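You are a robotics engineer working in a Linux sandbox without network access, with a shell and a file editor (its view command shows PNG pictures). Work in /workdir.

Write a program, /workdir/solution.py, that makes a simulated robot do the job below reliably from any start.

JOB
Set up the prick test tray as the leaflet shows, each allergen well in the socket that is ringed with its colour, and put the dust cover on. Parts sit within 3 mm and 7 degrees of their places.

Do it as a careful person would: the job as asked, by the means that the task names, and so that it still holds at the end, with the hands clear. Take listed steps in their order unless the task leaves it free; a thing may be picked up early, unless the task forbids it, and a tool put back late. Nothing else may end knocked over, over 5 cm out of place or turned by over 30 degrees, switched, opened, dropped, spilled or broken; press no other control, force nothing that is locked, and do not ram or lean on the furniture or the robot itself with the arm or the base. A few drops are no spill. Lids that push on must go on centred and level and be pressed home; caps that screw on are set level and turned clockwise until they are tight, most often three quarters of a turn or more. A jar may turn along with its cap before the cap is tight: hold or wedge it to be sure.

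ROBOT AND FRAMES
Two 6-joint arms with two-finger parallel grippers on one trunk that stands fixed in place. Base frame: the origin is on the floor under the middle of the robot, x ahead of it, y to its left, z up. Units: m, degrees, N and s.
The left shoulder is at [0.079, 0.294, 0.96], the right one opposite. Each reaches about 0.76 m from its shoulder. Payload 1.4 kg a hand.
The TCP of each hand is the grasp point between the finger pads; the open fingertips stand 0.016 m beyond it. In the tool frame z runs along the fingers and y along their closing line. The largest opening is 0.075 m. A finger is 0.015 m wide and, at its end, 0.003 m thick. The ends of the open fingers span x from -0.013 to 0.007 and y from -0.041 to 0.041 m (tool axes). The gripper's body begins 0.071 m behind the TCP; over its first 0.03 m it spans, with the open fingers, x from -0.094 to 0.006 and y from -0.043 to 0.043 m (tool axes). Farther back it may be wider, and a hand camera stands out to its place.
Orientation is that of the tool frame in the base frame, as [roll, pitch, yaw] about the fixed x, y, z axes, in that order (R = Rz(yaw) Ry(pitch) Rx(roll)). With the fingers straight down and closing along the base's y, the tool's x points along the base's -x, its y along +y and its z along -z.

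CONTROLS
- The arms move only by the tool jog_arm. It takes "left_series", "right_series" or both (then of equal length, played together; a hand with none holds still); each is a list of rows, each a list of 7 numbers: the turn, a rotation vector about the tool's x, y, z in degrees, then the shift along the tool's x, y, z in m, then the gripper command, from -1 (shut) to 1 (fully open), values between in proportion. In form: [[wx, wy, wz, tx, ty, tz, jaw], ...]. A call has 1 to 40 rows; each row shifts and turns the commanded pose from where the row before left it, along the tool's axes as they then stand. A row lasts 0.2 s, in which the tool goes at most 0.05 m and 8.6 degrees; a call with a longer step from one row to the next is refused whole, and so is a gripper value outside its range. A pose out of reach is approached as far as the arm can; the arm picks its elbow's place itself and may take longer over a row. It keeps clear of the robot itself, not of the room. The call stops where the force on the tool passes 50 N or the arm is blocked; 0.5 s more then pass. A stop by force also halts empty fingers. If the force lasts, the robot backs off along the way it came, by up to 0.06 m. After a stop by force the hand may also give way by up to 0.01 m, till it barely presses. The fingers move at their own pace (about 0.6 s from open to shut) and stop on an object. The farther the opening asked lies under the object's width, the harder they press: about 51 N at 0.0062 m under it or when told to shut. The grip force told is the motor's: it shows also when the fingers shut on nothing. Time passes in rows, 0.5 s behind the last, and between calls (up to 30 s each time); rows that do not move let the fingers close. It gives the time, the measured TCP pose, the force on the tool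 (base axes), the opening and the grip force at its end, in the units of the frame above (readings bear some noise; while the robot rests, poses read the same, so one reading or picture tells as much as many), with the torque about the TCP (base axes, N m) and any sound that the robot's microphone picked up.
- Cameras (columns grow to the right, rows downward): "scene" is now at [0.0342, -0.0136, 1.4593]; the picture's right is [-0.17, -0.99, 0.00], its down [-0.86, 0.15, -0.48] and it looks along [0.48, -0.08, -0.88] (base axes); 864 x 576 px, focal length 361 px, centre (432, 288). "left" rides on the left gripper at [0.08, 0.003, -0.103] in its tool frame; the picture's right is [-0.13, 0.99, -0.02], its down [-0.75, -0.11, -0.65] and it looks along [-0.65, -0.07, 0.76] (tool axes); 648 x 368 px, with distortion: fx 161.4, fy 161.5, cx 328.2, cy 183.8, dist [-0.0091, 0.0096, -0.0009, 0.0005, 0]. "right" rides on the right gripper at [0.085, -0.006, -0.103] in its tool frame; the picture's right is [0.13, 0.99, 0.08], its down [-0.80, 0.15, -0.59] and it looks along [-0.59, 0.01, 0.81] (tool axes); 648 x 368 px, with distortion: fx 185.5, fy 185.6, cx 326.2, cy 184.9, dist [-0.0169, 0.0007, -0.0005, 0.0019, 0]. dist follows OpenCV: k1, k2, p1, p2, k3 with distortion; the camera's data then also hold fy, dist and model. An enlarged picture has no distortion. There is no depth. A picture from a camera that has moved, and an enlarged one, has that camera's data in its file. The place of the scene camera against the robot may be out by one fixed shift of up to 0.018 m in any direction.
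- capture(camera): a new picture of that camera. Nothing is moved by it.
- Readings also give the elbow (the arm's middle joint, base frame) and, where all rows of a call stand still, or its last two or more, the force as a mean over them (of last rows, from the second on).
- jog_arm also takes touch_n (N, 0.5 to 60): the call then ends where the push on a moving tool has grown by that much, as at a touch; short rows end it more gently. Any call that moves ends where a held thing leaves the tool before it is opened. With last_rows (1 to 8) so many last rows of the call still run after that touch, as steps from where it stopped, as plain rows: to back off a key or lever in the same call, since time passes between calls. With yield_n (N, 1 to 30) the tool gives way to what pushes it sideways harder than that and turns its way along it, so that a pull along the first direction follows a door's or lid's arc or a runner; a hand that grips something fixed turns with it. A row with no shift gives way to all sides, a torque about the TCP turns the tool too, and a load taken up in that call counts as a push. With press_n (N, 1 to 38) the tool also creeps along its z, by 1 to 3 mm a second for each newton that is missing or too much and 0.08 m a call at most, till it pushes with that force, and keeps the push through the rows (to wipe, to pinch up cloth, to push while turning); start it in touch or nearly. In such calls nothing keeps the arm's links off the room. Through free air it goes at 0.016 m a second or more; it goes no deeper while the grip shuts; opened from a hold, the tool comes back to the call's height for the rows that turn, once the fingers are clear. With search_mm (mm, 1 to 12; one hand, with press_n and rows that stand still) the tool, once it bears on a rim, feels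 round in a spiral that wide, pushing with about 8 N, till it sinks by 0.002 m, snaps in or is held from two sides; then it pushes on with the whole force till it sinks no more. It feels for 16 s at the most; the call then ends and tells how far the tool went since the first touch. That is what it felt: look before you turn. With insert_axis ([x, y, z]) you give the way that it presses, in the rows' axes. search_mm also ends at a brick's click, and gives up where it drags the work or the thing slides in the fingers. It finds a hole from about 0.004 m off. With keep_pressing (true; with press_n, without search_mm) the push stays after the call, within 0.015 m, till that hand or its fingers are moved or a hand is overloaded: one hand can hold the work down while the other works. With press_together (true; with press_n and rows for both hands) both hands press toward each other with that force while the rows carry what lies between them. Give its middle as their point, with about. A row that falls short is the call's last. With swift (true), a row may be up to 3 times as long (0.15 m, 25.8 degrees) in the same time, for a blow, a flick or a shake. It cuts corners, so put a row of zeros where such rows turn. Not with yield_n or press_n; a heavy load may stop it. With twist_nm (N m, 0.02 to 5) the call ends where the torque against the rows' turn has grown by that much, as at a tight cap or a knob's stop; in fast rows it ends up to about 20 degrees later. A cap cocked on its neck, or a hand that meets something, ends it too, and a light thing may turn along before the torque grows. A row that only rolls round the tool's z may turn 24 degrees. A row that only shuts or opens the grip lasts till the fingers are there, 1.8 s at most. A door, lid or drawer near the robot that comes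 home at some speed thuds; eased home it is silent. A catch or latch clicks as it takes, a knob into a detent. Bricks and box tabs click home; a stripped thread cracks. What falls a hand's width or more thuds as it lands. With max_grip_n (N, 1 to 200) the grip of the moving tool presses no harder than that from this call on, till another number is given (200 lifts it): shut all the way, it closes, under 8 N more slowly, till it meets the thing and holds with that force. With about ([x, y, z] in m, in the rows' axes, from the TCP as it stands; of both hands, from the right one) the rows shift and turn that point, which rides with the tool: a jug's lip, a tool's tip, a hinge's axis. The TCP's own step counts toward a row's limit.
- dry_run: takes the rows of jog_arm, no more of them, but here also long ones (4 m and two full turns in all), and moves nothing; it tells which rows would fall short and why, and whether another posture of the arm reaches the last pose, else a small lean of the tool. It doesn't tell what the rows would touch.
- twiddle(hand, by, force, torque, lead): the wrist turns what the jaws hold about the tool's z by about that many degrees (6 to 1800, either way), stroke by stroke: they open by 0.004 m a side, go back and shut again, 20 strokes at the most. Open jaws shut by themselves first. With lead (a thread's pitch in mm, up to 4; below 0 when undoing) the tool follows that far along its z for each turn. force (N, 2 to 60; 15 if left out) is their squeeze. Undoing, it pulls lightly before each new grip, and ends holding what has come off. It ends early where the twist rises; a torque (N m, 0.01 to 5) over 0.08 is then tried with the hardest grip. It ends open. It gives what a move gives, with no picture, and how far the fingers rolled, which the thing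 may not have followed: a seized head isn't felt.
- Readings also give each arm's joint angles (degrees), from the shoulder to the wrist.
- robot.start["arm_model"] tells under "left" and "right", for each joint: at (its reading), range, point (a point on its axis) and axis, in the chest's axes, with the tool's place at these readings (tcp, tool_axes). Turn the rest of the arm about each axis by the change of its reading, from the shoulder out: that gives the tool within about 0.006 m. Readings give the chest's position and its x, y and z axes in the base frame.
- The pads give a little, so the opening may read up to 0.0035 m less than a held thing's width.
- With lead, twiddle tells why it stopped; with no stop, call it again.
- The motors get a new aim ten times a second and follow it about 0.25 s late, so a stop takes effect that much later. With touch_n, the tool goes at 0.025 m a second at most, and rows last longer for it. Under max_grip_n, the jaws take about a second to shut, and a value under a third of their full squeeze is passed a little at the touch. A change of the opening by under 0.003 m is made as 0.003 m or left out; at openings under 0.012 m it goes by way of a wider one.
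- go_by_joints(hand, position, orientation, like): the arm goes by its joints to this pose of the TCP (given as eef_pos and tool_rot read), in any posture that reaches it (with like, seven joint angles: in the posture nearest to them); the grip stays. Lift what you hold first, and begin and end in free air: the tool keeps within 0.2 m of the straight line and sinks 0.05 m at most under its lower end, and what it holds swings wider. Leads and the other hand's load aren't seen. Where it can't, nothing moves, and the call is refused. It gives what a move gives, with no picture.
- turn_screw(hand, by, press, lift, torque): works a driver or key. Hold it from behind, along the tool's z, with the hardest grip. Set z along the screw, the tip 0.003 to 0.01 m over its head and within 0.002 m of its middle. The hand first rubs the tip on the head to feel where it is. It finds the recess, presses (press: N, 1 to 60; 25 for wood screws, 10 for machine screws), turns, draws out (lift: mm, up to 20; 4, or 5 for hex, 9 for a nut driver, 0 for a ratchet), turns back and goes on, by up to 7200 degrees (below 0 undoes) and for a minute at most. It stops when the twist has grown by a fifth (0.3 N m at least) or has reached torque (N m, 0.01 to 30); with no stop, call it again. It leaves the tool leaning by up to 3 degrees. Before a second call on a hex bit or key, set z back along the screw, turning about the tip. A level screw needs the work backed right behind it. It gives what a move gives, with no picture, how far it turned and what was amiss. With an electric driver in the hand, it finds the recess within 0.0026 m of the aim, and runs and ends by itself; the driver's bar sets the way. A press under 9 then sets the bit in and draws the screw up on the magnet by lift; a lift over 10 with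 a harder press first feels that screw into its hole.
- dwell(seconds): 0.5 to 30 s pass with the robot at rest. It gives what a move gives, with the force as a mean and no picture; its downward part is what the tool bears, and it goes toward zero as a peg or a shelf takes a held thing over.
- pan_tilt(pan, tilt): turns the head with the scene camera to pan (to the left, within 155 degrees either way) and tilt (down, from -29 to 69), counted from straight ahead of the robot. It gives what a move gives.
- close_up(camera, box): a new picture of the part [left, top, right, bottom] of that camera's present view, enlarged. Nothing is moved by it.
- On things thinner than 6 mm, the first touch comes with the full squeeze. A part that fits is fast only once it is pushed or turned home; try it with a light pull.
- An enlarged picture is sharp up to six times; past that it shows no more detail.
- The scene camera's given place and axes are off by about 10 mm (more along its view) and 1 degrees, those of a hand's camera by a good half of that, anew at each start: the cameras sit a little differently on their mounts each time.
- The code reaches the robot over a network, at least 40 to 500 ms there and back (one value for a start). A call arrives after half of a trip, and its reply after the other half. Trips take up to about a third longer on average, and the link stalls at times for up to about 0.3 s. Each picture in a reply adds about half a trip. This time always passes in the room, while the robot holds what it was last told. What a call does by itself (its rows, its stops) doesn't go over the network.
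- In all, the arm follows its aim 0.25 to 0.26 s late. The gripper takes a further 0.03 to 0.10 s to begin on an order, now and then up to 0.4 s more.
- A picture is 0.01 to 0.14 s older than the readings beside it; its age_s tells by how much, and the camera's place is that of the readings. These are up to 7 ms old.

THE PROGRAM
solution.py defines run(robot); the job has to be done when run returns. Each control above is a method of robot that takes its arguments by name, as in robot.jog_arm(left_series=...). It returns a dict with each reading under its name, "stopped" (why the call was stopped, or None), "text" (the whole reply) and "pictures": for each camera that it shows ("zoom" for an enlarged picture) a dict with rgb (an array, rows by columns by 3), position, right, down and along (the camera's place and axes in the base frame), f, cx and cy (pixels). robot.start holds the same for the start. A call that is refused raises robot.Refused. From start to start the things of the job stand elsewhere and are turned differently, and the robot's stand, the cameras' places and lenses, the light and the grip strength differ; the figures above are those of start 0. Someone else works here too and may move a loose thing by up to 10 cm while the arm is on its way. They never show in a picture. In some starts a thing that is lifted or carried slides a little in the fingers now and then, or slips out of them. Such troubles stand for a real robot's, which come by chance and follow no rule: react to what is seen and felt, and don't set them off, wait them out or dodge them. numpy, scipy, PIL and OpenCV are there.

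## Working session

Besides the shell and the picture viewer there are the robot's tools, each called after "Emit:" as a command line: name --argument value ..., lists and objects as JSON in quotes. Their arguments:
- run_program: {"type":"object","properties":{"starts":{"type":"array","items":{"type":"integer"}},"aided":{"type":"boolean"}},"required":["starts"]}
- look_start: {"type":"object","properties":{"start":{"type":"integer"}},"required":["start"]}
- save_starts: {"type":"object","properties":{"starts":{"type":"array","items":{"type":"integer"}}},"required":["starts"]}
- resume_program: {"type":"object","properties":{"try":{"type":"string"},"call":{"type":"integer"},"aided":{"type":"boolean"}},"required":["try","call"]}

Start 0 reads:
clock: 0.0
left_eef_pos: [0.3363, 0.2092, 0.9622]
left_tool_rot: [179.7, 0.3, -179.8]
left_force: [-1.1, 0.1, -0.7]
left_wrist_torque: [-0.01, 0.03, 0.03]
left_finger_gap: 0.075
left_grip_force: 0.0
left_joint angles: [16.0, 13.2, 0.0, 93.8, 72.7, 90.4, 16.2]
left_elbow: [0.137, 0.2778, 1.217]
right_eef_pos: [0.2693, -0.4493, 0.9856]
right_tool_rot: [-179.0, -0.3, 179.9]
right_force: [-0.2, -0.7, -0.1]
right_wrist_torque: [0.02, 0.0, 0.02]
right_finger_gap: 0.075
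right_grip_force: 0.0
right_joint angles: [-30.0, 4.5, 0.0, 98.7, 76.6, 91.1, -29.9]
right_elbow: [0.0951, -0.3198, 1.2231]
chest position: [-0.0, 0.0001, 0.9599]
chest axes: [[1.0, 0.0003, 0.0], [-0.0003, 1.0, 0.0], [0.0, 0.0, 1.0]]
head pan, tilt: [-9.7, 61.1]
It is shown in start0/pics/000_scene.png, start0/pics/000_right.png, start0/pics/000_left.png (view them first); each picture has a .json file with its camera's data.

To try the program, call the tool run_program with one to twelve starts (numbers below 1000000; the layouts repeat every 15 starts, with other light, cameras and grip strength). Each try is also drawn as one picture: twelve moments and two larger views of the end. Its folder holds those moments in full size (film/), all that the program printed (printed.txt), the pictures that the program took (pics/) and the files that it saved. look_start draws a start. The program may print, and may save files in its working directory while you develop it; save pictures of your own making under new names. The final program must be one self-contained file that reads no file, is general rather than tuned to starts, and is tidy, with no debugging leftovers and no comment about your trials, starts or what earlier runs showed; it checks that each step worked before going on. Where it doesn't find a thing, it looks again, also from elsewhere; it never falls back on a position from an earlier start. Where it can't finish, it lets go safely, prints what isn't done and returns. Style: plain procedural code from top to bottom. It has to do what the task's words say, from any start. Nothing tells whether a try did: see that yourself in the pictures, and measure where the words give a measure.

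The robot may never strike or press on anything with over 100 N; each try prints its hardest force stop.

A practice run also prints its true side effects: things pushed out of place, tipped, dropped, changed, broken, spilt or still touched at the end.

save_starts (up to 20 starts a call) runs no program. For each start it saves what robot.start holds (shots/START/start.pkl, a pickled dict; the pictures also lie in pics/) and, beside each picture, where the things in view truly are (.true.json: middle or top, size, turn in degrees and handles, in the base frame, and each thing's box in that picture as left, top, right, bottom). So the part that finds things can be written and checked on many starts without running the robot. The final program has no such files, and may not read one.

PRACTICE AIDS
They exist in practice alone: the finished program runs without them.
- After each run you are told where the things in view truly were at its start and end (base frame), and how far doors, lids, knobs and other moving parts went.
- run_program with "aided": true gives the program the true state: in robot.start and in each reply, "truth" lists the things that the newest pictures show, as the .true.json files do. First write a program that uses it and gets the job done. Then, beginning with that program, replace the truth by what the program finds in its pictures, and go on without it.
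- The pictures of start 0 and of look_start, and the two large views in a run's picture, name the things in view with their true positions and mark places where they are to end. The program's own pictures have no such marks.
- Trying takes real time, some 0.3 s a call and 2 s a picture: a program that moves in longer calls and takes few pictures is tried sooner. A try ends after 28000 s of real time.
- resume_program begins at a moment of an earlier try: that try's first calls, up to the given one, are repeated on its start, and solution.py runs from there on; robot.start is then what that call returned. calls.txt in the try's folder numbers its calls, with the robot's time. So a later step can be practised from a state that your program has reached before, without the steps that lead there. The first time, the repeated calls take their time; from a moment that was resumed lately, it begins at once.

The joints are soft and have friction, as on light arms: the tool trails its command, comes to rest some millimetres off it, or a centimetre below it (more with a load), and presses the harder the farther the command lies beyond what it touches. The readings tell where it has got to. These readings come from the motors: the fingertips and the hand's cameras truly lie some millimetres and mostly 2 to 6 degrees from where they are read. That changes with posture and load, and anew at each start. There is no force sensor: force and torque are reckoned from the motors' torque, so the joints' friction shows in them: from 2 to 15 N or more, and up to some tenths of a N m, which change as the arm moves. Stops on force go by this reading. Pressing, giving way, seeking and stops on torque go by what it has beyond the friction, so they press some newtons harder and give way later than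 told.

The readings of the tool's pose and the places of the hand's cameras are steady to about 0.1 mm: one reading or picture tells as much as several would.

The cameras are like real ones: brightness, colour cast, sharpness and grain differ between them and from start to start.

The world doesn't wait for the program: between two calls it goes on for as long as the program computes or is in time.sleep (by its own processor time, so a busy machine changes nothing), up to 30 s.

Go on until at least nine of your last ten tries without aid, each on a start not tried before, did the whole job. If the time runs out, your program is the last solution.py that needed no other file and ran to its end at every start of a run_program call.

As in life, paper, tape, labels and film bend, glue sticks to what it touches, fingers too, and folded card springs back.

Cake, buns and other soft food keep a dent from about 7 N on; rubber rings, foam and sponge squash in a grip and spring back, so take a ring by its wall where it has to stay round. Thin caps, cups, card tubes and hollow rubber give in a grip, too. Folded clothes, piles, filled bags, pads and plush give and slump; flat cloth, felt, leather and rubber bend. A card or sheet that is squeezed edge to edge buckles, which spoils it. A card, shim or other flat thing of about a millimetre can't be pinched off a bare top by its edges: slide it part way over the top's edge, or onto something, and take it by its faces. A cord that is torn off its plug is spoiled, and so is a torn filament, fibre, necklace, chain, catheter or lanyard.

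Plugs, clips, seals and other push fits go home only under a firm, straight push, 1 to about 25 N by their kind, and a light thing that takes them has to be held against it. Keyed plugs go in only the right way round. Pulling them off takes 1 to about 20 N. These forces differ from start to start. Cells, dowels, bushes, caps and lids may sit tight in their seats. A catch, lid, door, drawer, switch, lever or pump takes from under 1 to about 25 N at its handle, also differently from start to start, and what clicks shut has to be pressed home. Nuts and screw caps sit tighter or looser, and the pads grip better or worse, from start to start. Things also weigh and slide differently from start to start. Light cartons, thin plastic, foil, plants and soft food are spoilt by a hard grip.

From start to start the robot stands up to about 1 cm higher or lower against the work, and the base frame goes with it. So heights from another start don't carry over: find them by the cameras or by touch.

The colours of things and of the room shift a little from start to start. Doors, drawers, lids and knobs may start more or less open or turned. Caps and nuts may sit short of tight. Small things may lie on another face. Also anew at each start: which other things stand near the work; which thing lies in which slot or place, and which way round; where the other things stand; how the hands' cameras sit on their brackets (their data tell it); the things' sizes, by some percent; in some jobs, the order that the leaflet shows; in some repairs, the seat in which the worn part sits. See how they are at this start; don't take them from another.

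```bash
cd /workdir && ls -laR . | head -50 && cat start0/pics/*.json; nproc; free -g; python3 -c "import cv2, scipy, numpy; print(cv2.__version__, scipy.__version__, numpy.__version__)"
```

```text
.:
total 16
drwxr-xr-x  4 agent agent 4096 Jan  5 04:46 .
drwxr-xr-x 22 root  root  4096 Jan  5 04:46 ..
drwxr-xr-x  2 agent agent 4096 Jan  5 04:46 pics
drwxr-xr-x  3 agent agent 4096 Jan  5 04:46 start0

./pics:
total 8
drwxr-xr-x 2 agent agent 4096 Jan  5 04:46 .
drwxr-xr-x 4 agent agent 4096 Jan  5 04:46 ..

./start0:
total 12
drwxr-xr-x 3 agent agent 4096 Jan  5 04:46 .
drwxr-xr-x 4 agent agent 4096 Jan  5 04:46 ..
drwxr-xr-x 2 agent agent 4096 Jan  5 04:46 pics

./start0/pics:
total 1580
drwxr-xr-x 2 agent agent   4096 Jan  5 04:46 .
drwxr-xr-x 3 agent agent   4096 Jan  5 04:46 ..
-rw-r--r-- 1 agent agent    278 Jan  1  1970 000_left.json
-rw-r--r-- 1 agent agent 423822 Jan  1  1970 000_left.png
-rw-r--r-- 1 agent agent    278 Jan  1  1970 000_right.json
-rw-r--r-- 1 agent agent 331101 Jan  1  1970 000_right.png
-rw-r--r-- 1 agent agent    200 Jan  1  1970 000_scene.json
-rw-r--r-- 1 agent agent 838064 Jan  1  1970 000_scene.png
{"position": [0.2567, 0.2108, 1.0642], "right": [0.1256, 0.9918, 0.0239], "down": [0.7453, -0.1102, 0.6576], "along": [0.6549, -0.0648, -0.7529], "f": 161.4, "cx": 328.2, "cy": 183.8, "fy": 161.5, "dist": [-0.0091, 0.0096, -0.0009, 0.0005, 0], "model": "radial", "age_s": 0.021}{"position": [0.1851, -0.454, 1.0884], "right": [-0.1248, 0.9879, -0.0924], "down": [0.7994, 0.1552, 0.5805], "along": [0.5878, -0.0013, -0.809], "f": 185.5, "cx": 326.2, "cy": 184.9, "fy": 185.6, "dist": [-0.0169, 0.0007, -0.0005, 0.0019, 0], "model": "radial", "age_s": 0.025}{"position": [0.0342, -0.0136, 1.4593], "right": [-0.1675, -0.9859, 0.0], "down": [-0.8632, 0.1467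, -0.4831], "along": [0.4763, -0.0809, -0.8755], "f": 361.3, "cx": 432.0, "cy": 288.0, "age_s": 0.022}2
               total        used        free      shared  buff/cache   available
Mem:               3           0           3           0           0           3
Swap:              0           0           0
4.12.0 1.16.1 2.3.5
```

View /workdir/start0/pics/000_scene.png

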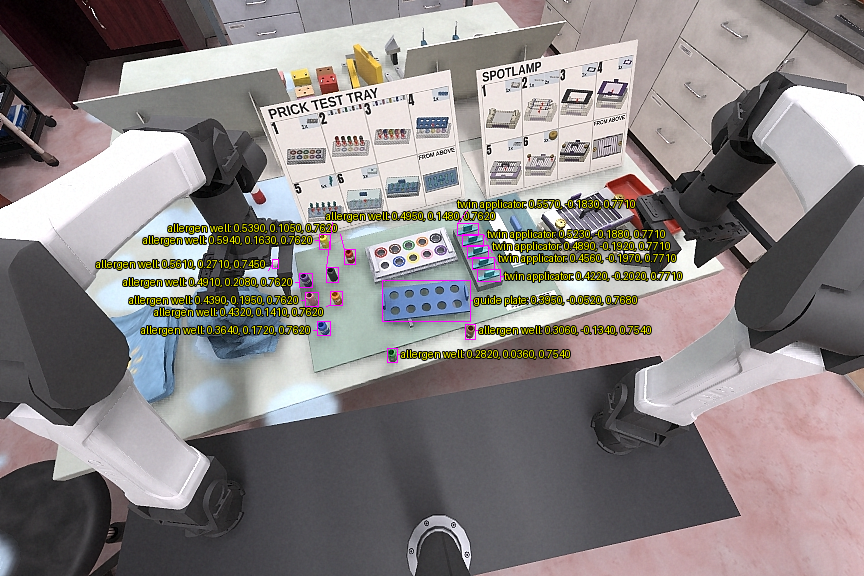

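View /workdir/start0/pics/000_right.png

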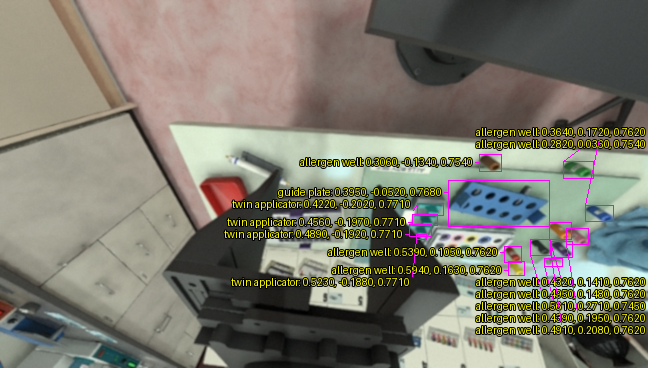

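View /workdir/start0/pics/000_left.png

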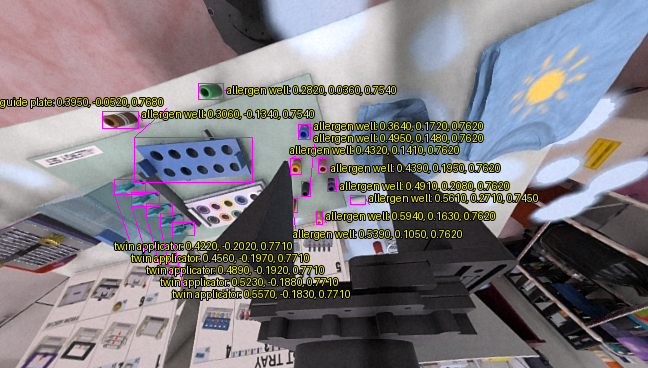

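Emit:
save_starts --starts '[0,1,2,3,4,5,6,7,8,9,10,11,12,13,14]'

```text
shots/0: start.pkl, pics/000_scene.true.json, pics/000_right.true.json, pics/000_left.true.json
shots/1: start.pkl, pics/000_scene.true.json, pics/000_right.true.json, pics/000_left.true.json
shots/2: start.pkl, pics/000_scene.true.json, pics/000_right.true.json, pics/000_left.true.json
shots/3: start.pkl, pics/000_scene.true.json, pics/000_right.true.json, pics/000_left.true.json
shots/4: start.pkl, pics/000_scene.true.json, pics/000_right.true.json, pics/000_left.true.json
shots/5: start.pkl, pics/000_scene.true.json, pics/000_right.true.json, pics/000_left.true.json
shots/6: start.pkl, pics/000_scene.true.json, pics/000_right.true.json, pics/000_left.true.json
shots/7: start.pkl, pics/000_scene.true.json, pics/000_right.true.json, pics/000_left.true.json
shots/8: start.pkl, pics/000_scene.true.json, pics/000_right.true.json, pics/000_left.true.json
shots/9: start.pkl, pics/000_scene.true.json, pics/000_right.true.json, pics/000_left.true.json
shots/10: start.pkl, pics/000_scene.true.json, pics/000_right.true.json, pics/000_left.true.json
shots/11: start.pkl, pics/000_scene.true.json, pics/000_right.true.json, pics/000_left.true.json
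shots/12: start.pkl, pics/000_scene.true.json, pics/000_right.true.json, pics/000_left.true.json
shots/13: start.pkl, pics/000_scene.true.json, pics/000_right.true.json, pics/000_left.true.json
shots/14: start.pkl, pics/000_scene.true.json, pics/000_right.true.json, pics/000_left.true.json
```

Emit:
look_start --start 1

```text
clock: 0.0
left_eef_pos: [0.3069, 0.1295, 0.9672]
left_tool_rot: [-179.6, -0.1, 179.8]
left_force: [1.0, 0.5, -0.3]
left_wrist_torque: [-0.01, 0.0, 0.02]
left_finger_gap: 0.075
left_grip_force: 0.1
left_joint angles: [30.2, 14.1, 0.0, 91.6, 74.2, 89.7, 30.1]
left_elbow: [0.1329, 0.2569, 1.216]
right_eef_pos: [0.3009, -0.1382, 0.9946]
right_tool_rot: [-179.5, -1.2, 179.9]
right_force: [-0.2, 0.1, -0.1]
right_wrist_torque: [0.01, 0.03, 0.01]
right_finger_gap: 0.075
right_grip_force: 0.1
right_joint angles: [29.5, 13.4, 0.0, 86.4, 81.4, 89.8, 29.6]
right_elbow: [0.1311, -0.26, 1.2172]
chest position: [0.0, 0.0001, 0.9598]
chest axes: [[1.0, 0.0, 0.0], [0.0, 1.0, 0.0], [0.0, 0.0, 1.0]]
head pan, tilt: [-3.3, 60.3]
pictures: runs/002_start1/pics/000_scene.png, runs/002_start1/pics/000_right.png, runs/002_start1/pics/000_left.png
```

```bash
cd /workdir && ls -R shots/0 runs; cat shots/0/pics/000_scene.true.json; python3 -c "
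import pickle
s=pickle.load(open('shots/0/start.pkl','rb'))
for k,v in s.items():
    if k!='pictures': print(k,':',v)
for k,v in s['pictures'].items(): print(k,{a:(b if a!='rgb' else b.shape) for a,b in v.items()})
"
```

```text
runs:
002_start1

runs/002_start1:
pics

runs/002_start1/pics:
000_left.json
000_left.png
000_right.json
000_right.png
000_scene.json
000_scene.png

shots/0:
pics
start.pkl

shots/0/pics:
000_left.json
000_left.png
000_left.true.json
000_right.json
000_right.png
000_right.true.json
000_scene.json
000_scene.png
000_scene.true.json
{"time_s": 0.0, "things": [{"name": "allergen well", "centre": [0.539, 0.105, 0.762], "size": [0.019, 0.019, 0.036], "yaw": -69.0, "tilt": 0, "foot_top_z": [0.744, 0.78], "box": [344, 249, 355, 264]}, {"name": "allergen well", "centre": [0.306, -0.134, 0.754], "size": [0.019, 0.019, 0.036], "yaw": -170.0, "tilt": 0, "foot_top_z": [0.736, 0.772], "box": [465, 324, 475, 339]}, {"name": "allergen well", "centre": [0.282, 0.036, 0.754], "size": [0.019, 0.019, 0.036], "yaw": -37.0, "tilt": 0, "foot_top_z": [0.736, 0.772], "box": [387, 348, 397, 362]}, {"name": "allergen well", "centre": [0.432, 0.141, 0.762], "size": [0.019, 0.019, 0.036], "yaw": -104.0, "tilt": 0, "foot_top_z": [0.744, 0.78], "box": [330, 291, 342, 305]}, {"name": "allergen well", "centre": [0.495, 0.148, 0.762], "size": [0.019, 0.019, 0.036], "yaw": 77.0, "tilt": 0, "foot_top_z": [0.744, 0.78], "box": [326, 267, 338, 282]}, {"name": "allergen well", "centre": [0.561, 0.271, 0.745], "size": [0.019, 0.019, 0.036], "yaw": -172.0, "tilt": 90, "foot_top_z": [0.735, 0.756], "box": [272, 259, 278, 268]}, {"name": "allergen well", "centre": [0.364, 0.172, 0.762], "size": [0.019, 0.019, 0.036], "yaw": -63.0, "tilt": 0, "foot_top_z": [0.744, 0.78], "box": [317, 321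, 330, 335]}, {"name": "allergen well", "centre": [0.594, 0.163, 0.762], "size": [0.019, 0.019, 0.036], "yaw": -143.0, "tilt": 0, "foot_top_z": [0.744, 0.78], "box": [319, 234, 330, 249]}, {"name": "allergen well", "centre": [0.439, 0.195, 0.762], "size": [0.019, 0.019, 0.036], "yaw": 36.0, "tilt": 0, "foot_top_z": [0.744, 0.78], "box": [305, 292, 318, 306]}, {"name": "allergen well", "centre": [0.491, 0.208, 0.762], "size": [0.019, 0.019, 0.036], "yaw": -84.0, "tilt": 0, "foot_top_z": [0.744, 0.78], "box": [299, 273, 312, 287]}, {"name": "guide plate", "centre": [0.395, -0.052, 0.768], "size": [0.187, 0.079, 0.026], "yaw": -93.0, "tilt": 0, "foot_top_z": [0.755, 0.781], "box": [382, 280, 470, 321]}, {"name": "twin applicator", "centre": [0.422, -0.202, 0.771], "size": [0.009, 0.051, 0.046], "yaw": -172.0, "tilt": 0, "foot_top_z": [0.747, 0.794], "box": [477, 269, 500, 281]}, {"name": "twin applicator", "centre": [0.456, -0.197, 0.771], "size": [0.009, 0.051, 0.046], "yaw": -172.0, "tilt": 0, "foot_top_z": [0.747, 0.794], "box": [472, 257, 494, 269]}, {"name": "twin applicator", "centre": [0.489, -0.192, 0.771], "size": [0.009, 0.051, 0.046], "yaw": -172.0, "tilt": 0, "foot_top_z": [0.747, 0.794], "box": [467, 245, 488, 258]}, {"name": "twin applicator", "centre": [0.523, -0.188, 0.771], "size": [0.009, 0.051, 0.046], "yaw": -172.0, "tilt": 0, "foot_top_z": [0.747, 0.794], "box": [462, 234, 483, 246]}, {"name": "twin applicator", "centre": [0.557, -0.183, 0.771], "size": [0.009, 0.051, 0.046], "yaw": -172.0, "tilt": 0, "foot_top_z": [0.747, 0.794], "box": [457, 223, 478, 235]}]}stopped : None
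text : clock: 0.0
left_eef_pos: [0.3363, 0.2092, 0.9622]
left_tool_rot: [179.7, 0.3, -179.8]
left_force: [-1.1, 0.1, -0.7]
left_wrist_torque: [-0.01, 0.03, 0.03]
left_finger_gap: 0.075
left_grip_force: 0.0
left_joint angles: [16.0, 13.2, 0.0, 93.8, 72.7, 90.4, 16.2]
left_elbow: [0.137, 0.2778, 1.217]
right_eef_pos: [0.2693, -0.4493, 0.9856]
right_tool_rot: [-179.0, -0.3, 179.9]
right_force: [-0.2, -0.7, -0.1]
right_wrist_torque: [0.02, 0.0, 0.02]
right_finger_gap: 0.075
right_grip_force: 0.0
right_joint angles: [-30.0, 4.5, 0.0, 98.7, 76.6, 91.1, -29.9]
right_elbow: [0.0951, -0.3198, 1.2231]
chest position: [-0.0, 0.0001, 0.9599]
chest axes: [[1.0, 0.0003, 0.0], [-0.0003, 1.0, 0.0], [0.0, 0.0, 1.0]]
head pan, tilt: [-9.7, 61.1]
clock : 0.0
left_eef_pos : [0.3363, 0.2092, 0.9622]
left_tool_rot : [179.7, 0.3, -179.8]
left_force : [-1.1, 0.1, -0.7]
left_wrist_torque : [-0.01, 0.03, 0.03]
left_finger_gap : 0.075
left_grip_force : 0.0
left_joint angles : [16.0, 13.2, 0.0, 93.8, 72.7, 90.4, 16.2]
left_elbow : [0.137, 0.2778, 1.217]
right_eef_pos : [0.2693, -0.4493, 0.9856]
right_tool_rot : [-179.0, -0.3, 179.9]
right_force : [-0.2, -0.7, -0.1]
right_wrist_torque : [0.02, 0.0, 0.02]
right_finger_gap : 0.075
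right_grip_force : 0.0
right_joint angles : [-30.0, 4.5, 0.0, 98.7, 76.6, 91.1, -29.9]
right_elbow : [0.0951, -0.3198, 1.2231]
chest position : [-0.0, 0.0001, 0.9599]
chest axes : [[1.0, 0.0003, 0.0], [-0.0003, 1.0, 0.0], [0.0, 0.0, 1.0]]
head pan, tilt : [-9.7, 61.1]
arm_model : {'left': {'at': [15.99, 13.17, 0.01, 93.84, 72.75, 90.37, 16.21], 'range': [[-148.0, 173.0], [-88.0, 118.0], [0.0, 0.0], [2.0, 175.0], [-88.0, 88.0], [2.0, 178.0], [-118.0, 118.0]], 'point': [[0.06, 0.3, -0.0409], [0.0792, 0.2945, 0.0], [0.0792, 0.2945, 0.0], [0.137, 0.2779, 0.2571], [0.3791, 0.2085, 0.2427], [0.4174, 0.1976, 0.1689], [0.3796, 0.2086, 0.1334]], 'axis': [[0.0, 0.0, -1.0], [0.2754, 0.9613, 0.0], [0.0, 0.0, 0.0], [0.2754, 0.9613, 0.0], [0.2754, 0.9613, 0.0], [0.9613, -0.2754, 0.0042], [-0.0058, -0.005, 1.0]], 'slides': [False, False, False, False, False, False, False], 'tcp': [0.3364, 0.2091, 0.0022], 'tool_axes': [[-1.0, -0.0038, -0.0058], [-0.0039, 1.0, 0.005], [0.0058, 0.005, -1.0]]}, 'right': {'at': [-29.98, 4.51, 0.0, 98.66, 76.57, 91.06, -29.87], 'range': [[-148.0, 173.0], [-88.0, 118.0], [0.0, 0.0], [2.0, 175.0], [-88.0, 88.0], [2.0, 178.0], [-118.0, 118.0]], 'point': [[0.06, -0.3, -0.0409], [0.0773, -0.31, 0.0], [0.0773, -0.31, 0.0], [0.0953, -0.3204, 0.2632], [0.3138, -0.4464, 0.2658], [0.3483, -0.4663, 0.1919], [0.3139, -0.4472, 0.1565]], 'axis': [[0.0, 0.0, 1.0], [0.4997, 0.8662, 0.0], [0.0, 0.0, 0.0], [0.4997, 0.8662, 0.0], [0.4997, 0.8662, 0.0], [-0.8662, 0.4997, -0.0045], [-0.0054, -0.0183, -0.9998]], 'slides': [False, False, False, False, False, False, False], 'tcp': [0.2692, -0.4495, 0.0257], 'tool_axes': [[-1.0, 0.0021, 0.0053], [0.002, 0.9998, -0.0183], [-0.0054, -0.0183, -0.9998]]}}
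scene {'position': array([ 0.0342, -0.0136,  1.4593]), 'right': array([-0.1675, -0.9859,  0.    ]), 'down': array([-0.8632,  0.1467, -0.4831]), 'along': array([ 0.4763, -0.0809, -0.8755]), 'f': 361.3, 'cx': 432.0, 'cy': 288.0, 'age_s': 0.022, 'rgb': (576, 864, 3)}
right {'position': array([ 0.1851, -0.454 ,  1.0884]), 'right': array([-0.1248,  0.9879, -0.0924]), 'down': array([0.7994, 0.1552, 0.5805]), 'along': array([ 0.5878, -0.0013, -0.809 ]), 'f': 185.5, 'cx': 326.2, 'cy': 184.9, 'fy': 185.6, 'dist': array([-0.0169,  0.0007, -0.0005,  0.0019,  0.    ]), 'model': 'radial', 'age_s': 0.025, 'rgb': (368, 648, 3)}
left {'position': array([0.2567, 0.2108, 1.0642]), 'right': array([0.1256, 0.9918, 0.0239]), 'down': array([ 0.7453, -0.1102,  0.6576]), 'along': array([ 0.6549, -0.0648, -0.7529]), 'f': 161.4, 'cx': 328.2, 'cy': 183.8, 'fy': 161.5, 'dist': array([-0.0091,  0.0096, -0.0009,  0.0005,  0.    ]), 'model': 'radial', 'age_s': 0.021, 'rgb': (368, 648, 3)}
```

View /workdir/runs/002_start1/pics/000_scene.png

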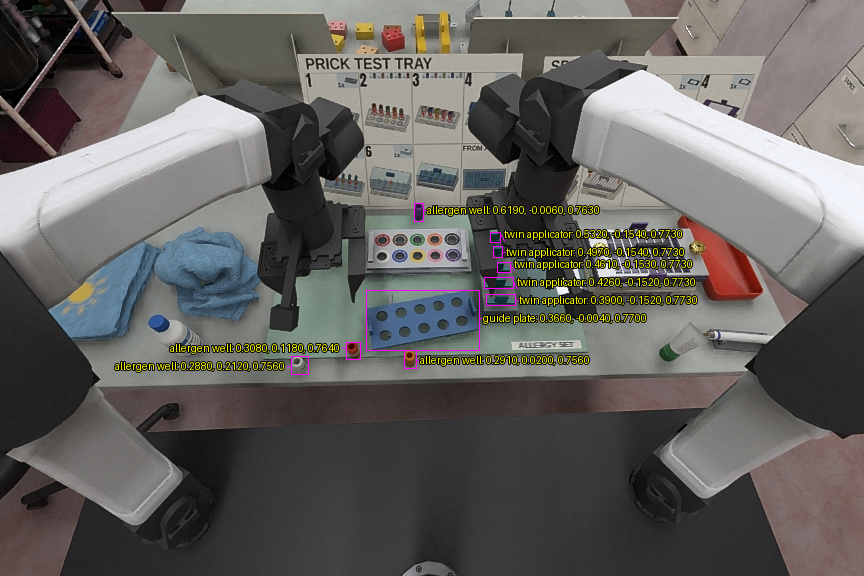

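```bash
cd /workdir && cat > solution.py <<'E'
import pickle
def run(robot):
    out=[]
    for box in ([255,60,475,230],[260,90,370,170],[350,75,460,155],[280,150,390,230],[360,135,470,215],[355,210,475,290],[365,265,485,345],[430,210,550,300],[260,220,380,340],[470,170,590,270],[240,170,600,410]):
        r=robot.close_up(camera="scene",box=box)
        print(r['text']); print(r.keys()); out.append(r)
    print(r.get('truth'))
    pickle.dump(out,open('zooms.pkl','wb'))
E
python3 - <<'E'
import json,glob
for s in range(15):
    seen={}
    for f in glob.glob(f'/workdir/shots/{s}/pics/*.true.json'):
        for t in json.load(open(f))['things']:
            seen[(t['name'],tuple(t['centre']))]=t
    print('--',s)
    for k,t in sorted(seen.items()):
        print(t['name'][:8],t['centre'],t['size'],t['yaw'],t['tilt'],t['foot_top_z'],{a:b for a,b in t.items() if a not in('name','centre','size','yaw','tilt','foot_top_z','box')} or '') if (s<3 or t['name'] not in ('allergen well','twin applicator') or t['tilt']>5) else None
E
```

```text
-- 0
allergen [0.282, 0.036, 0.754] [0.019, 0.019, 0.036] -37.0 0 [0.736, 0.772] 
allergen [0.306, -0.134, 0.754] [0.019, 0.019, 0.036] -170.0 0 [0.736, 0.772] 
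allergen [0.364, 0.172, 0.762] [0.019, 0.019, 0.036] -63.0 0 [0.744, 0.78] 
allergen [0.432, 0.141, 0.762] [0.019, 0.019, 0.036] -104.0 0 [0.744, 0.78] 
allergen [0.439, 0.195, 0.762] [0.019, 0.019, 0.036] 36.0 0 [0.744, 0.78] 
allergen [0.491, 0.208, 0.762] [0.019, 0.019, 0.036] -84.0 0 [0.744, 0.78] 
allergen [0.495, 0.148, 0.762] [0.019, 0.019, 0.036] 77.0 0 [0.744, 0.78] 
allergen [0.539, 0.105, 0.762] [0.019, 0.019, 0.036] -69.0 0 [0.744, 0.78] 
allergen [0.561, 0.271, 0.745] [0.019, 0.019, 0.036] -172.0 90 [0.735, 0.756] 
allergen [0.594, 0.163, 0.762] [0.019, 0.019, 0.036] -143.0 0 [0.744, 0.78] 
guide pl [0.395, -0.052, 0.768] [0.187, 0.079, 0.026] -93.0 0 [0.755, 0.781] 
twin app [0.422, -0.202, 0.771] [0.009, 0.051, 0.046] -172.0 0 [0.747, 0.794] 
twin app [0.456, -0.197, 0.771] [0.009, 0.051, 0.046] -172.0 0 [0.747, 0.794] 
twin app [0.489, -0.192, 0.771] [0.009, 0.051, 0.046] -172.0 0 [0.747, 0.794] 
twin app [0.523, -0.188, 0.771] [0.009, 0.051, 0.046] -172.0 0 [0.747, 0.794] 
twin app [0.557, -0.183, 0.771] [0.009, 0.051, 0.046] -172.0 0 [0.747, 0.794] 
-- 1
allergen [0.288, 0.212, 0.756] [0.02, 0.02, 0.038] -9.0 0 [0.737, 0.774] 
allergen [0.291, 0.02, 0.756] [0.02, 0.02, 0.038] 126.0 0 [0.737, 0.774] 
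allergen [0.308, 0.118, 0.764] [0.02, 0.02, 0.038] -82.0 0 [0.745, 0.782] 
allergen [0.491, 0.223, 0.764] [0.02, 0.02, 0.038] 100.0 0 [0.745, 0.782] 
allergen [0.504, 0.163, 0.764] [0.02, 0.02, 0.038] 171.0 0 [0.745, 0.782] 
allergen [0.55, 0.167, 0.764] [0.02, 0.02, 0.038] 7.0 0 [0.745, 0.782] 
allergen [0.599, 0.122, 0.763] [0.02, 0.02, 0.038] -111.0 0 [0.745, 0.782] 
allergen [0.606, 0.174, 0.764] [0.02, 0.02, 0.038] -117.0 0 [0.745, 0.782] 
allergen [0.619, -0.006, 0.763] [0.02, 0.02, 0.038] 112.0 0 [0.745, 0.782] 
allergen [0.626, 0.299, 0.747] [0.02, 0.02, 0.038] 173.0 91 [0.736, 0.757] 
guide pl [0.366, -0.004, 0.77] [0.196, 0.083, 0.028] 99.0 0 [0.757, 0.784] 
twin app [0.39, -0.152, 0.773] [0.01, 0.053, 0.048] -3.0 0 [0.749, 0.797] 
twin app [0.426, -0.152, 0.773] [0.01, 0.053, 0.048] -179.0 0 [0.749, 0.797] 
twin app [0.461, -0.153, 0.773] [0.01, 0.053, 0.048] 179.0 0 [0.749, 0.797] 
twin app [0.497, -0.154, 0.773] [0.01, 0.053, 0.048] 179.0 0 [0.749, 0.797] 
twin app [0.532, -0.154, 0.773] [0.01, 0.053, 0.048] 179.0 0 [0.749, 0.797] 
-- 2
allergen [0.26, 0.299, 0.765] [0.02, 0.02, 0.038] 144.0 0 [0.746, 0.784] 
allergen [0.269, -0.073, 0.773] [0.02, 0.02, 0.038] -18.0 0 [0.754, 0.792] 
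allergen [0.3, 0.287, 0.773] [0.02, 0.02, 0.038] -138.0 0 [0.754, 0.792] 
allergen [0.343, 0.138, 0.773] [0.02, 0.02, 0.038] 25.0 0 [0.754, 0.792] 
allergen [0.368, 0.259, 0.773] [0.02, 0.02, 0.038] -112.0 0 [0.754, 0.792] 
allergen [0.425, 0.262, 0.773] [0.02, 0.02, 0.038] 37.0 0 [0.754, 0.792] 
allergen [0.49, 0.202, 0.773] [0.02, 0.02, 0.038] 15.0 0 [0.754, 0.792] 
allergen [0.533, 0.258, 0.773] [0.02, 0.02, 0.038] 173.0 0 [0.754, 0.792] 
allergen [0.543, 0.175, 0.773] [0.02, 0.02, 0.038] 13.0 0 [0.754, 0.792] 
allergen [0.564, 0.076, 0.773] [0.02, 0.02, 0.038] 172.0 0 [0.754, 0.792] 
guide pl [0.352, 0.01, 0.78] [0.195, 0.083, 0.028] 91.0 0 [0.766, 0.794] 
twin app [0.347, -0.145, 0.782] [0.01, 0.053, 0.048] 177.0 0 [0.758, 0.806] 
twin app [0.382, -0.147, 0.782] [0.01, 0.053, 0.048] 177.0 0 [0.758, 0.806] 
twin app [0.418, -0.149, 0.782] [0.01, 0.053, 0.048] 177.0 0 [0.758, 0.806] 
twin app [0.453, -0.15, 0.782] [0.01, 0.053, 0.048] -1.0 0 [0.758, 0.806] 
twin app [0.489, -0.152, 0.782] [0.01, 0.053, 0.048] 177.0 0 [0.758, 0.806] 
-- 3
guide pl [0.366, 0.039, 0.762] [0.186, 0.079, 0.026] 70.0 0 [0.749, 0.775] 
-- 4
allergen [0.219, 0.201, 0.753] [0.018, 0.018, 0.035] 99.0 91 [0.743, 0.762] 
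guide pl [0.372, -0.019, 0.775] [0.183, 0.078, 0.026] 87.0 0 [0.762, 0.788] 
-- 5
allergen [0.561, 0.221, 0.758] [0.018, 0.018, 0.035] -90.0 90 [0.745, 0.77] 
allergen [0.576, -0.02, 0.758] [0.018, 0.018, 0.035] 97.0 90 [0.747, 0.768] 
guide pl [0.337, -0.051, 0.78] [0.183, 0.078, 0.026] 96.0 0 [0.767, 0.793] 
-- 6
allergen [0.607, 0.298, 0.744] [0.019, 0.019, 0.035] 176.0 90 [0.733, 0.755] 
guide pl [0.389, 0.045, 0.766] [0.184, 0.078, 0.026] 91.0 0 [0.753, 0.779] 
-- 7
guide pl [0.277, -0.042, 0.78] [0.186, 0.079, 0.026] 81.0 0 [0.767, 0.793] 
-- 8
guide pl [0.36, 0.181, 0.766] [0.196, 0.083, 0.028] -77.0 0 [0.752, 0.779] 
-- 9
guide pl [0.416, -0.124, 0.772] [0.191, 0.081, 0.027] -79.0 0 [0.758, 0.785] 
-- 10
allergen [0.262, 0.268, 0.753] [0.019, 0.019, 0.037] 179.0 91 [0.74, 0.765] 
guide pl [0.303, -0.028, 0.776] [0.191, 0.081, 0.027] 97.0 0 [0.762, 0.789] 
-- 11
allergen [0.301, -0.044, 0.754] [0.02, 0.02, 0.037] -102.0 91 [0.744, 0.764] 
guide pl [0.417, -0.063, 0.778] [0.194, 0.082, 0.027] -108.0 0 [0.764, 0.792] 
-- 12
guide pl [0.357, 0.052, 0.781] [0.189, 0.08, 0.027] 93.0 0 [0.767, 0.794] 
-- 13
guide pl [0.301, -0.076, 0.767] [0.189, 0.08, 0.027] 80.0 0 [0.754, 0.781] 
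-- 14
guide pl [0.351, 0.024, 0.781] [0.198, 0.084, 0.028] 96.0 0 [0.767, 0.795] 
```

Emit:
run_program --starts '[0]' --aided true

```text
start 0: the program ran to its end; ended at 2 s after 11 calls; force stops 0; side effects: none; picture: runs/003_start0/film.png
truly, at the start (base frame, m): allergen well middle [0.539, 0.105, 0.762], turned -69.0 degrees; allergen well middle [0.306, -0.134, 0.754], turned -170.0 degrees; allergen well middle [0.282, 0.036, 0.754], turned -37.0 degrees; allergen well middle [0.432, 0.141, 0.762], turned -104.0 degrees; allergen well middle [0.495, 0.148, 0.762], turned 77.0 degrees; allergen well middle [0.561, 0.271, 0.745], turned -172.0 degrees; allergen well middle [0.364, 0.172, 0.762], turned -63.0 degrees; allergen well middle [0.594, 0.163, 0.762], turned -143.0 degrees; allergen well middle [0.439, 0.195, 0.762], turned 36.0 degrees; allergen well middle [0.491, 0.208, 0.762], turned -84.0 degrees; guide plate middle [0.395, -0.052, 0.768], turned -93.0 degrees; twin applicator middle [0.422, -0.202, 0.771], turned -172.0 degrees; twin applicator middle [0.456, -0.197, 0.771], turned -172.0 degrees; twin applicator middle [0.489, -0.192, 0.771], turned -172.0 degrees; twin applicator middle [0.523, -0.188, 0.771], turned -172.0 degrees; twin applicator middle [0.557, -0.183, 0.771], turned -172.0 degrees
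truly, at the end (base frame, m): allergen well middle [0.539, 0.105, 0.762], turned -69.0 degrees; allergen well middle [0.306, -0.134, 0.754], turned -170.0 degrees; allergen well middle [0.282, 0.036, 0.754], turned -37.0 degrees; allergen well middle [0.432, 0.141, 0.762], turned -104.0 degrees; allergen well middle [0.495, 0.148, 0.762], turned 77.0 degrees; allergen well middle [0.561, 0.271, 0.745], turned -172.0 degrees; allergen well middle [0.364, 0.172, 0.762], turned -63.0 degrees; allergen well middle [0.594, 0.163, 0.762], turned -143.0 degrees; allergen well middle [0.439, 0.195, 0.762], turned 36.0 degrees; allergen well middle [0.491, 0.208, 0.762], turned -84.0 degrees; guide plate middle [0.395, -0.052, 0.768], turned -93.0 degrees; twin applicator middle [0.422, -0.202, 0.771], turned -172.0 degrees; twin applicator middle [0.456, -0.197, 0.771], turned -172.0 degrees; twin applicator middle [0.489, -0.192, 0.771], turned -172.0 degrees; twin applicator middle [0.523, -0.188, 0.771], turned -172.0 degrees; twin applicator middle [0.557, -0.183, 0.771], turned -172.0 degrees
2.40 times; it has an f, cx and cy of its own
dict_keys(['stopped', 'text', '2.40 times; it has an f, cx and cy of its own', 'truth', 'pictures'])
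[{'name': 'allergen well', 'centre': [0.539, 0.105, 0.762], 'size': [0.019, 0.019, 0.036], 'yaw': -69.0, 'tilt': 0, 'foot_top_z': [0.744, 0.78]}, {'name': 'allergen well', 'centre': [0.306, -0.134, 0.754], 'size': [0.019, 0.019, 0.036], 'yaw': -170.0, 'tilt': 0, 'foot_top_z': [0.736, 0.772]}, {'name': 'allergen well', 'centre': [0.282, 0.036, 0.754], 'size': [0.019, 0.019, 0.036], 'yaw': -37.0, 'tilt': 0, 'foot_top_z': [0.736, 0.772]}, {'name': 'allergen well', 'centre': [0.432, 0.141, 0.762], 'size': [0.019, 0.019, 0.036], 'yaw': -104.0, 'tilt': 0, 'foot_top_z': [0.744, 0.78]}, {'name': 'allergen well', 'centre': [0.495, 0.148, 0.762], 'size': [0.019, 0.019, 0.036], 'yaw': 77.0, 'tilt': 0, 'foot_top_z': [0.744, 0.78]}, {'name': 'allergen well', 'centre': [0.561, 0.271, 0.745], 'size': [0.019, 0.019, 0.036], 'yaw': -172.0, 'tilt': 90, 'foot_top_z': [0.735, 0.756]}, {'name': 'allergen well', 'centre': [0.364, 0.172, 0.762], 'size': [0.019, 0.019, 0.036], 'yaw': -63.0, 'tilt': 0, 'foot_top_z': [0.744, 0.78]}, {'name': 'allergen well', 'centre': [0.594, 0.163, 0.762], 'size': [0.019, 0.019, 0.036], 'yaw': -143.0, 'tilt': 0, 'foot_top_z': [0.744, 0.78]}, {'name': 'allergen well', 'centre': [0.439, 0.195, 0.762], 'size': [0.019, 0.019, 0.036], 'yaw': 36.0, 'tilt': 0, 'foot_top_z': [0.744, 0.78]}, {'name': 'allergen well', 'centre': [0.491, 0.208, 0.762], 'size': [0.019, 0.019, 0.036], 'yaw': -84.0, 'tilt': 0, 'foot_top_z': [0.744, 0.78]}, {'name': 'guide plate', 'centre': [0.395, -0.052, 0.768], 'size': [0.187, 0.079, 0.026], 'yaw': -93.0, 'tilt': 0, 'foot_top_z': [0.755, 0.781]}, {'name': 'twin applicator', 'centre': [0.422, -0.202, 0.771], 'size': [0.009, 0.051, 0.046], 'yaw': -172.0, 'tilt': 0, 'foot_top_z': [0.747, 0.794]}, {'name': 'twin applicator', 'centre': [0.456, -0.197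, 0.771], 'size': [0.009, 0.051, 0.046], 'yaw': -172.0, 'tilt': 0, 'foot_top_z': [0.747, 0.794]}, {'name': 'twin applicator', 'centre': [0.489, -0.192, 0.771], 'size': [0.009, 0.051, 0.046], 'yaw': -172.0, 'tilt': 0, 'foot_top_z': [0.747, 0.794]}, {'name': 'twin applicator', 'centre': [0.523, -0.188, 0.771], 'size': [0.009, 0.051, 0.046], 'yaw': -172.0, 'tilt': 0, 'foot_top_z': [0.747, 0.794]}, {'name': 'twin applicator', 'centre': [0.557, -0.183, 0.771], 'size': [0.009, 0.051, 0.046], 'yaw': -172.0, 'tilt': 0, 'foot_top_z': [0.747, 0.794]}]
```

```bash
cd /workdir && ls -R runs/003_start0; cat runs/003_start0/pics/001*.json; head -30 runs/003_start0/printed.txt | cut -c1-300; cat runs/003_start0/calls.txt
```

```text
runs/003_start0:
calls.txt
film
film.png
pics
printed.txt
solution.py
zooms.pkl

runs/003_start0/film:
00_0s.png
01_0s.png
02_0s.png
03_0s.png
04_0s.png
05_0s.png
06_2s.png
07_2s.png
08_2s.png
09_2s.png
10_2s.png
11_2s.png

runs/003_start0/pics:
000_left.json
000_left.png
000_right.json
000_right.png
000_scene.json
000_scene.png
001_zoom.json
001_zoom.png
002_zoom.json
002_zoom.png
003_zoom.json
003_zoom.png
004_zoom.json
004_zoom.png
005_zoom.json
005_zoom.png
006_zoom.json
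006_zoom.png
007_zoom.json
007_zoom.png
008_zoom.json
008_zoom.png
009_zoom.json
009_zoom.png
010_zoom.json
010_zoom.png
011_zoom.json
011_zoom.png
{"position": [0.0342, -0.0136, 1.4593], "right": [-0.1678, -0.9858, 0.0], "down": [-0.8631, 0.1469, -0.4831], "along": [0.4763, -0.0811, -0.8755], "f": 1224.1, "cx": 659.0, "cy": 772.5, "age_s": 0.035}3.39 times; it has an f, cx and cy of its own
dict_keys(['stopped', 'text', '3.39 times; it has an f, cx and cy of its own', 'truth', 'pictures'])
7.20 times; it has an f, cx and cy of its own
dict_keys(['stopped', 'text', '7.20 times; it has an f, cx and cy of its own', 'truth', 'pictures'])
7.20 times; it has an f, cx and cy of its own
dict_keys(['stopped', 'text', '7.20 times; it has an f, cx and cy of its own', 'truth', 'pictures'])
7.20 times; it has an f, cx and cy of its own
dict_keys(['stopped', 'text', '7.20 times; it has an f, cx and cy of its own', 'truth', 'pictures'])
7.20 times; it has an f, cx and cy of its own
dict_keys(['stopped', 'text', '7.20 times; it has an f, cx and cy of its own', 'truth', 'pictures'])
7.20 times; it has an f, cx and cy of its own
dict_keys(['stopped', 'text', '7.20 times; it has an f, cx and cy of its own', 'truth', 'pictures'])
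7.20 times; it has an f, cx and cy of its own
dict_keys(['stopped', 'text', '7.20 times; it has an f, cx and cy of its own', 'truth', 'pictures'])
6.40 times; it has an f, cx and cy of its own
dict_keys(['stopped', 'text', '6.40 times; it has an f, cx and cy of its own', 'truth', 'pictures'])
4.80 times; it has an f, cx and cy of its own
dict_keys(['stopped', 'text', '4.80 times; it has an f, cx and cy of its own', 'truth', 'pictures'])
5.76 times; it has an f, cx and cy of its own
dict_keys(['stopped', 'text', '5.76 times; it has an f, cx and cy of its own', 'truth', 'pictures'])
2.40 times; it has an f, cx and cy of its own
dict_keys(['stopped', 'text', '2.40 times; it has an f, cx and cy of its own', 'truth', 'pictures'])
[{'name': 'allergen well', 'centre': [0.539, 0.105, 0.762], 'size': [0.019, 0.019, 0.036], 'yaw': -69.0, 'tilt': 0, 'foot_top_z': [0.744, 0.78]}, {'name': 'allergen well', 'centre': [0.306, -0.134, 0.754], 'size': [0.019, 0.019, 0.036], 'yaw': -170.0, 'tilt': 0, 'foot_top_z': [0.736, 0.772]}, {'name
1 0.1 s close_up
2 0.2 s close_up
3 0.5 s close_up
4 0.7 s close_up
5 0.8 s close_up
6 1.0 s close_up
7 1.1 s close_up
8 1.3 s close_up
9 1.4 s close_up
10 1.6 s close_up
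11 1.7 s close_up
```

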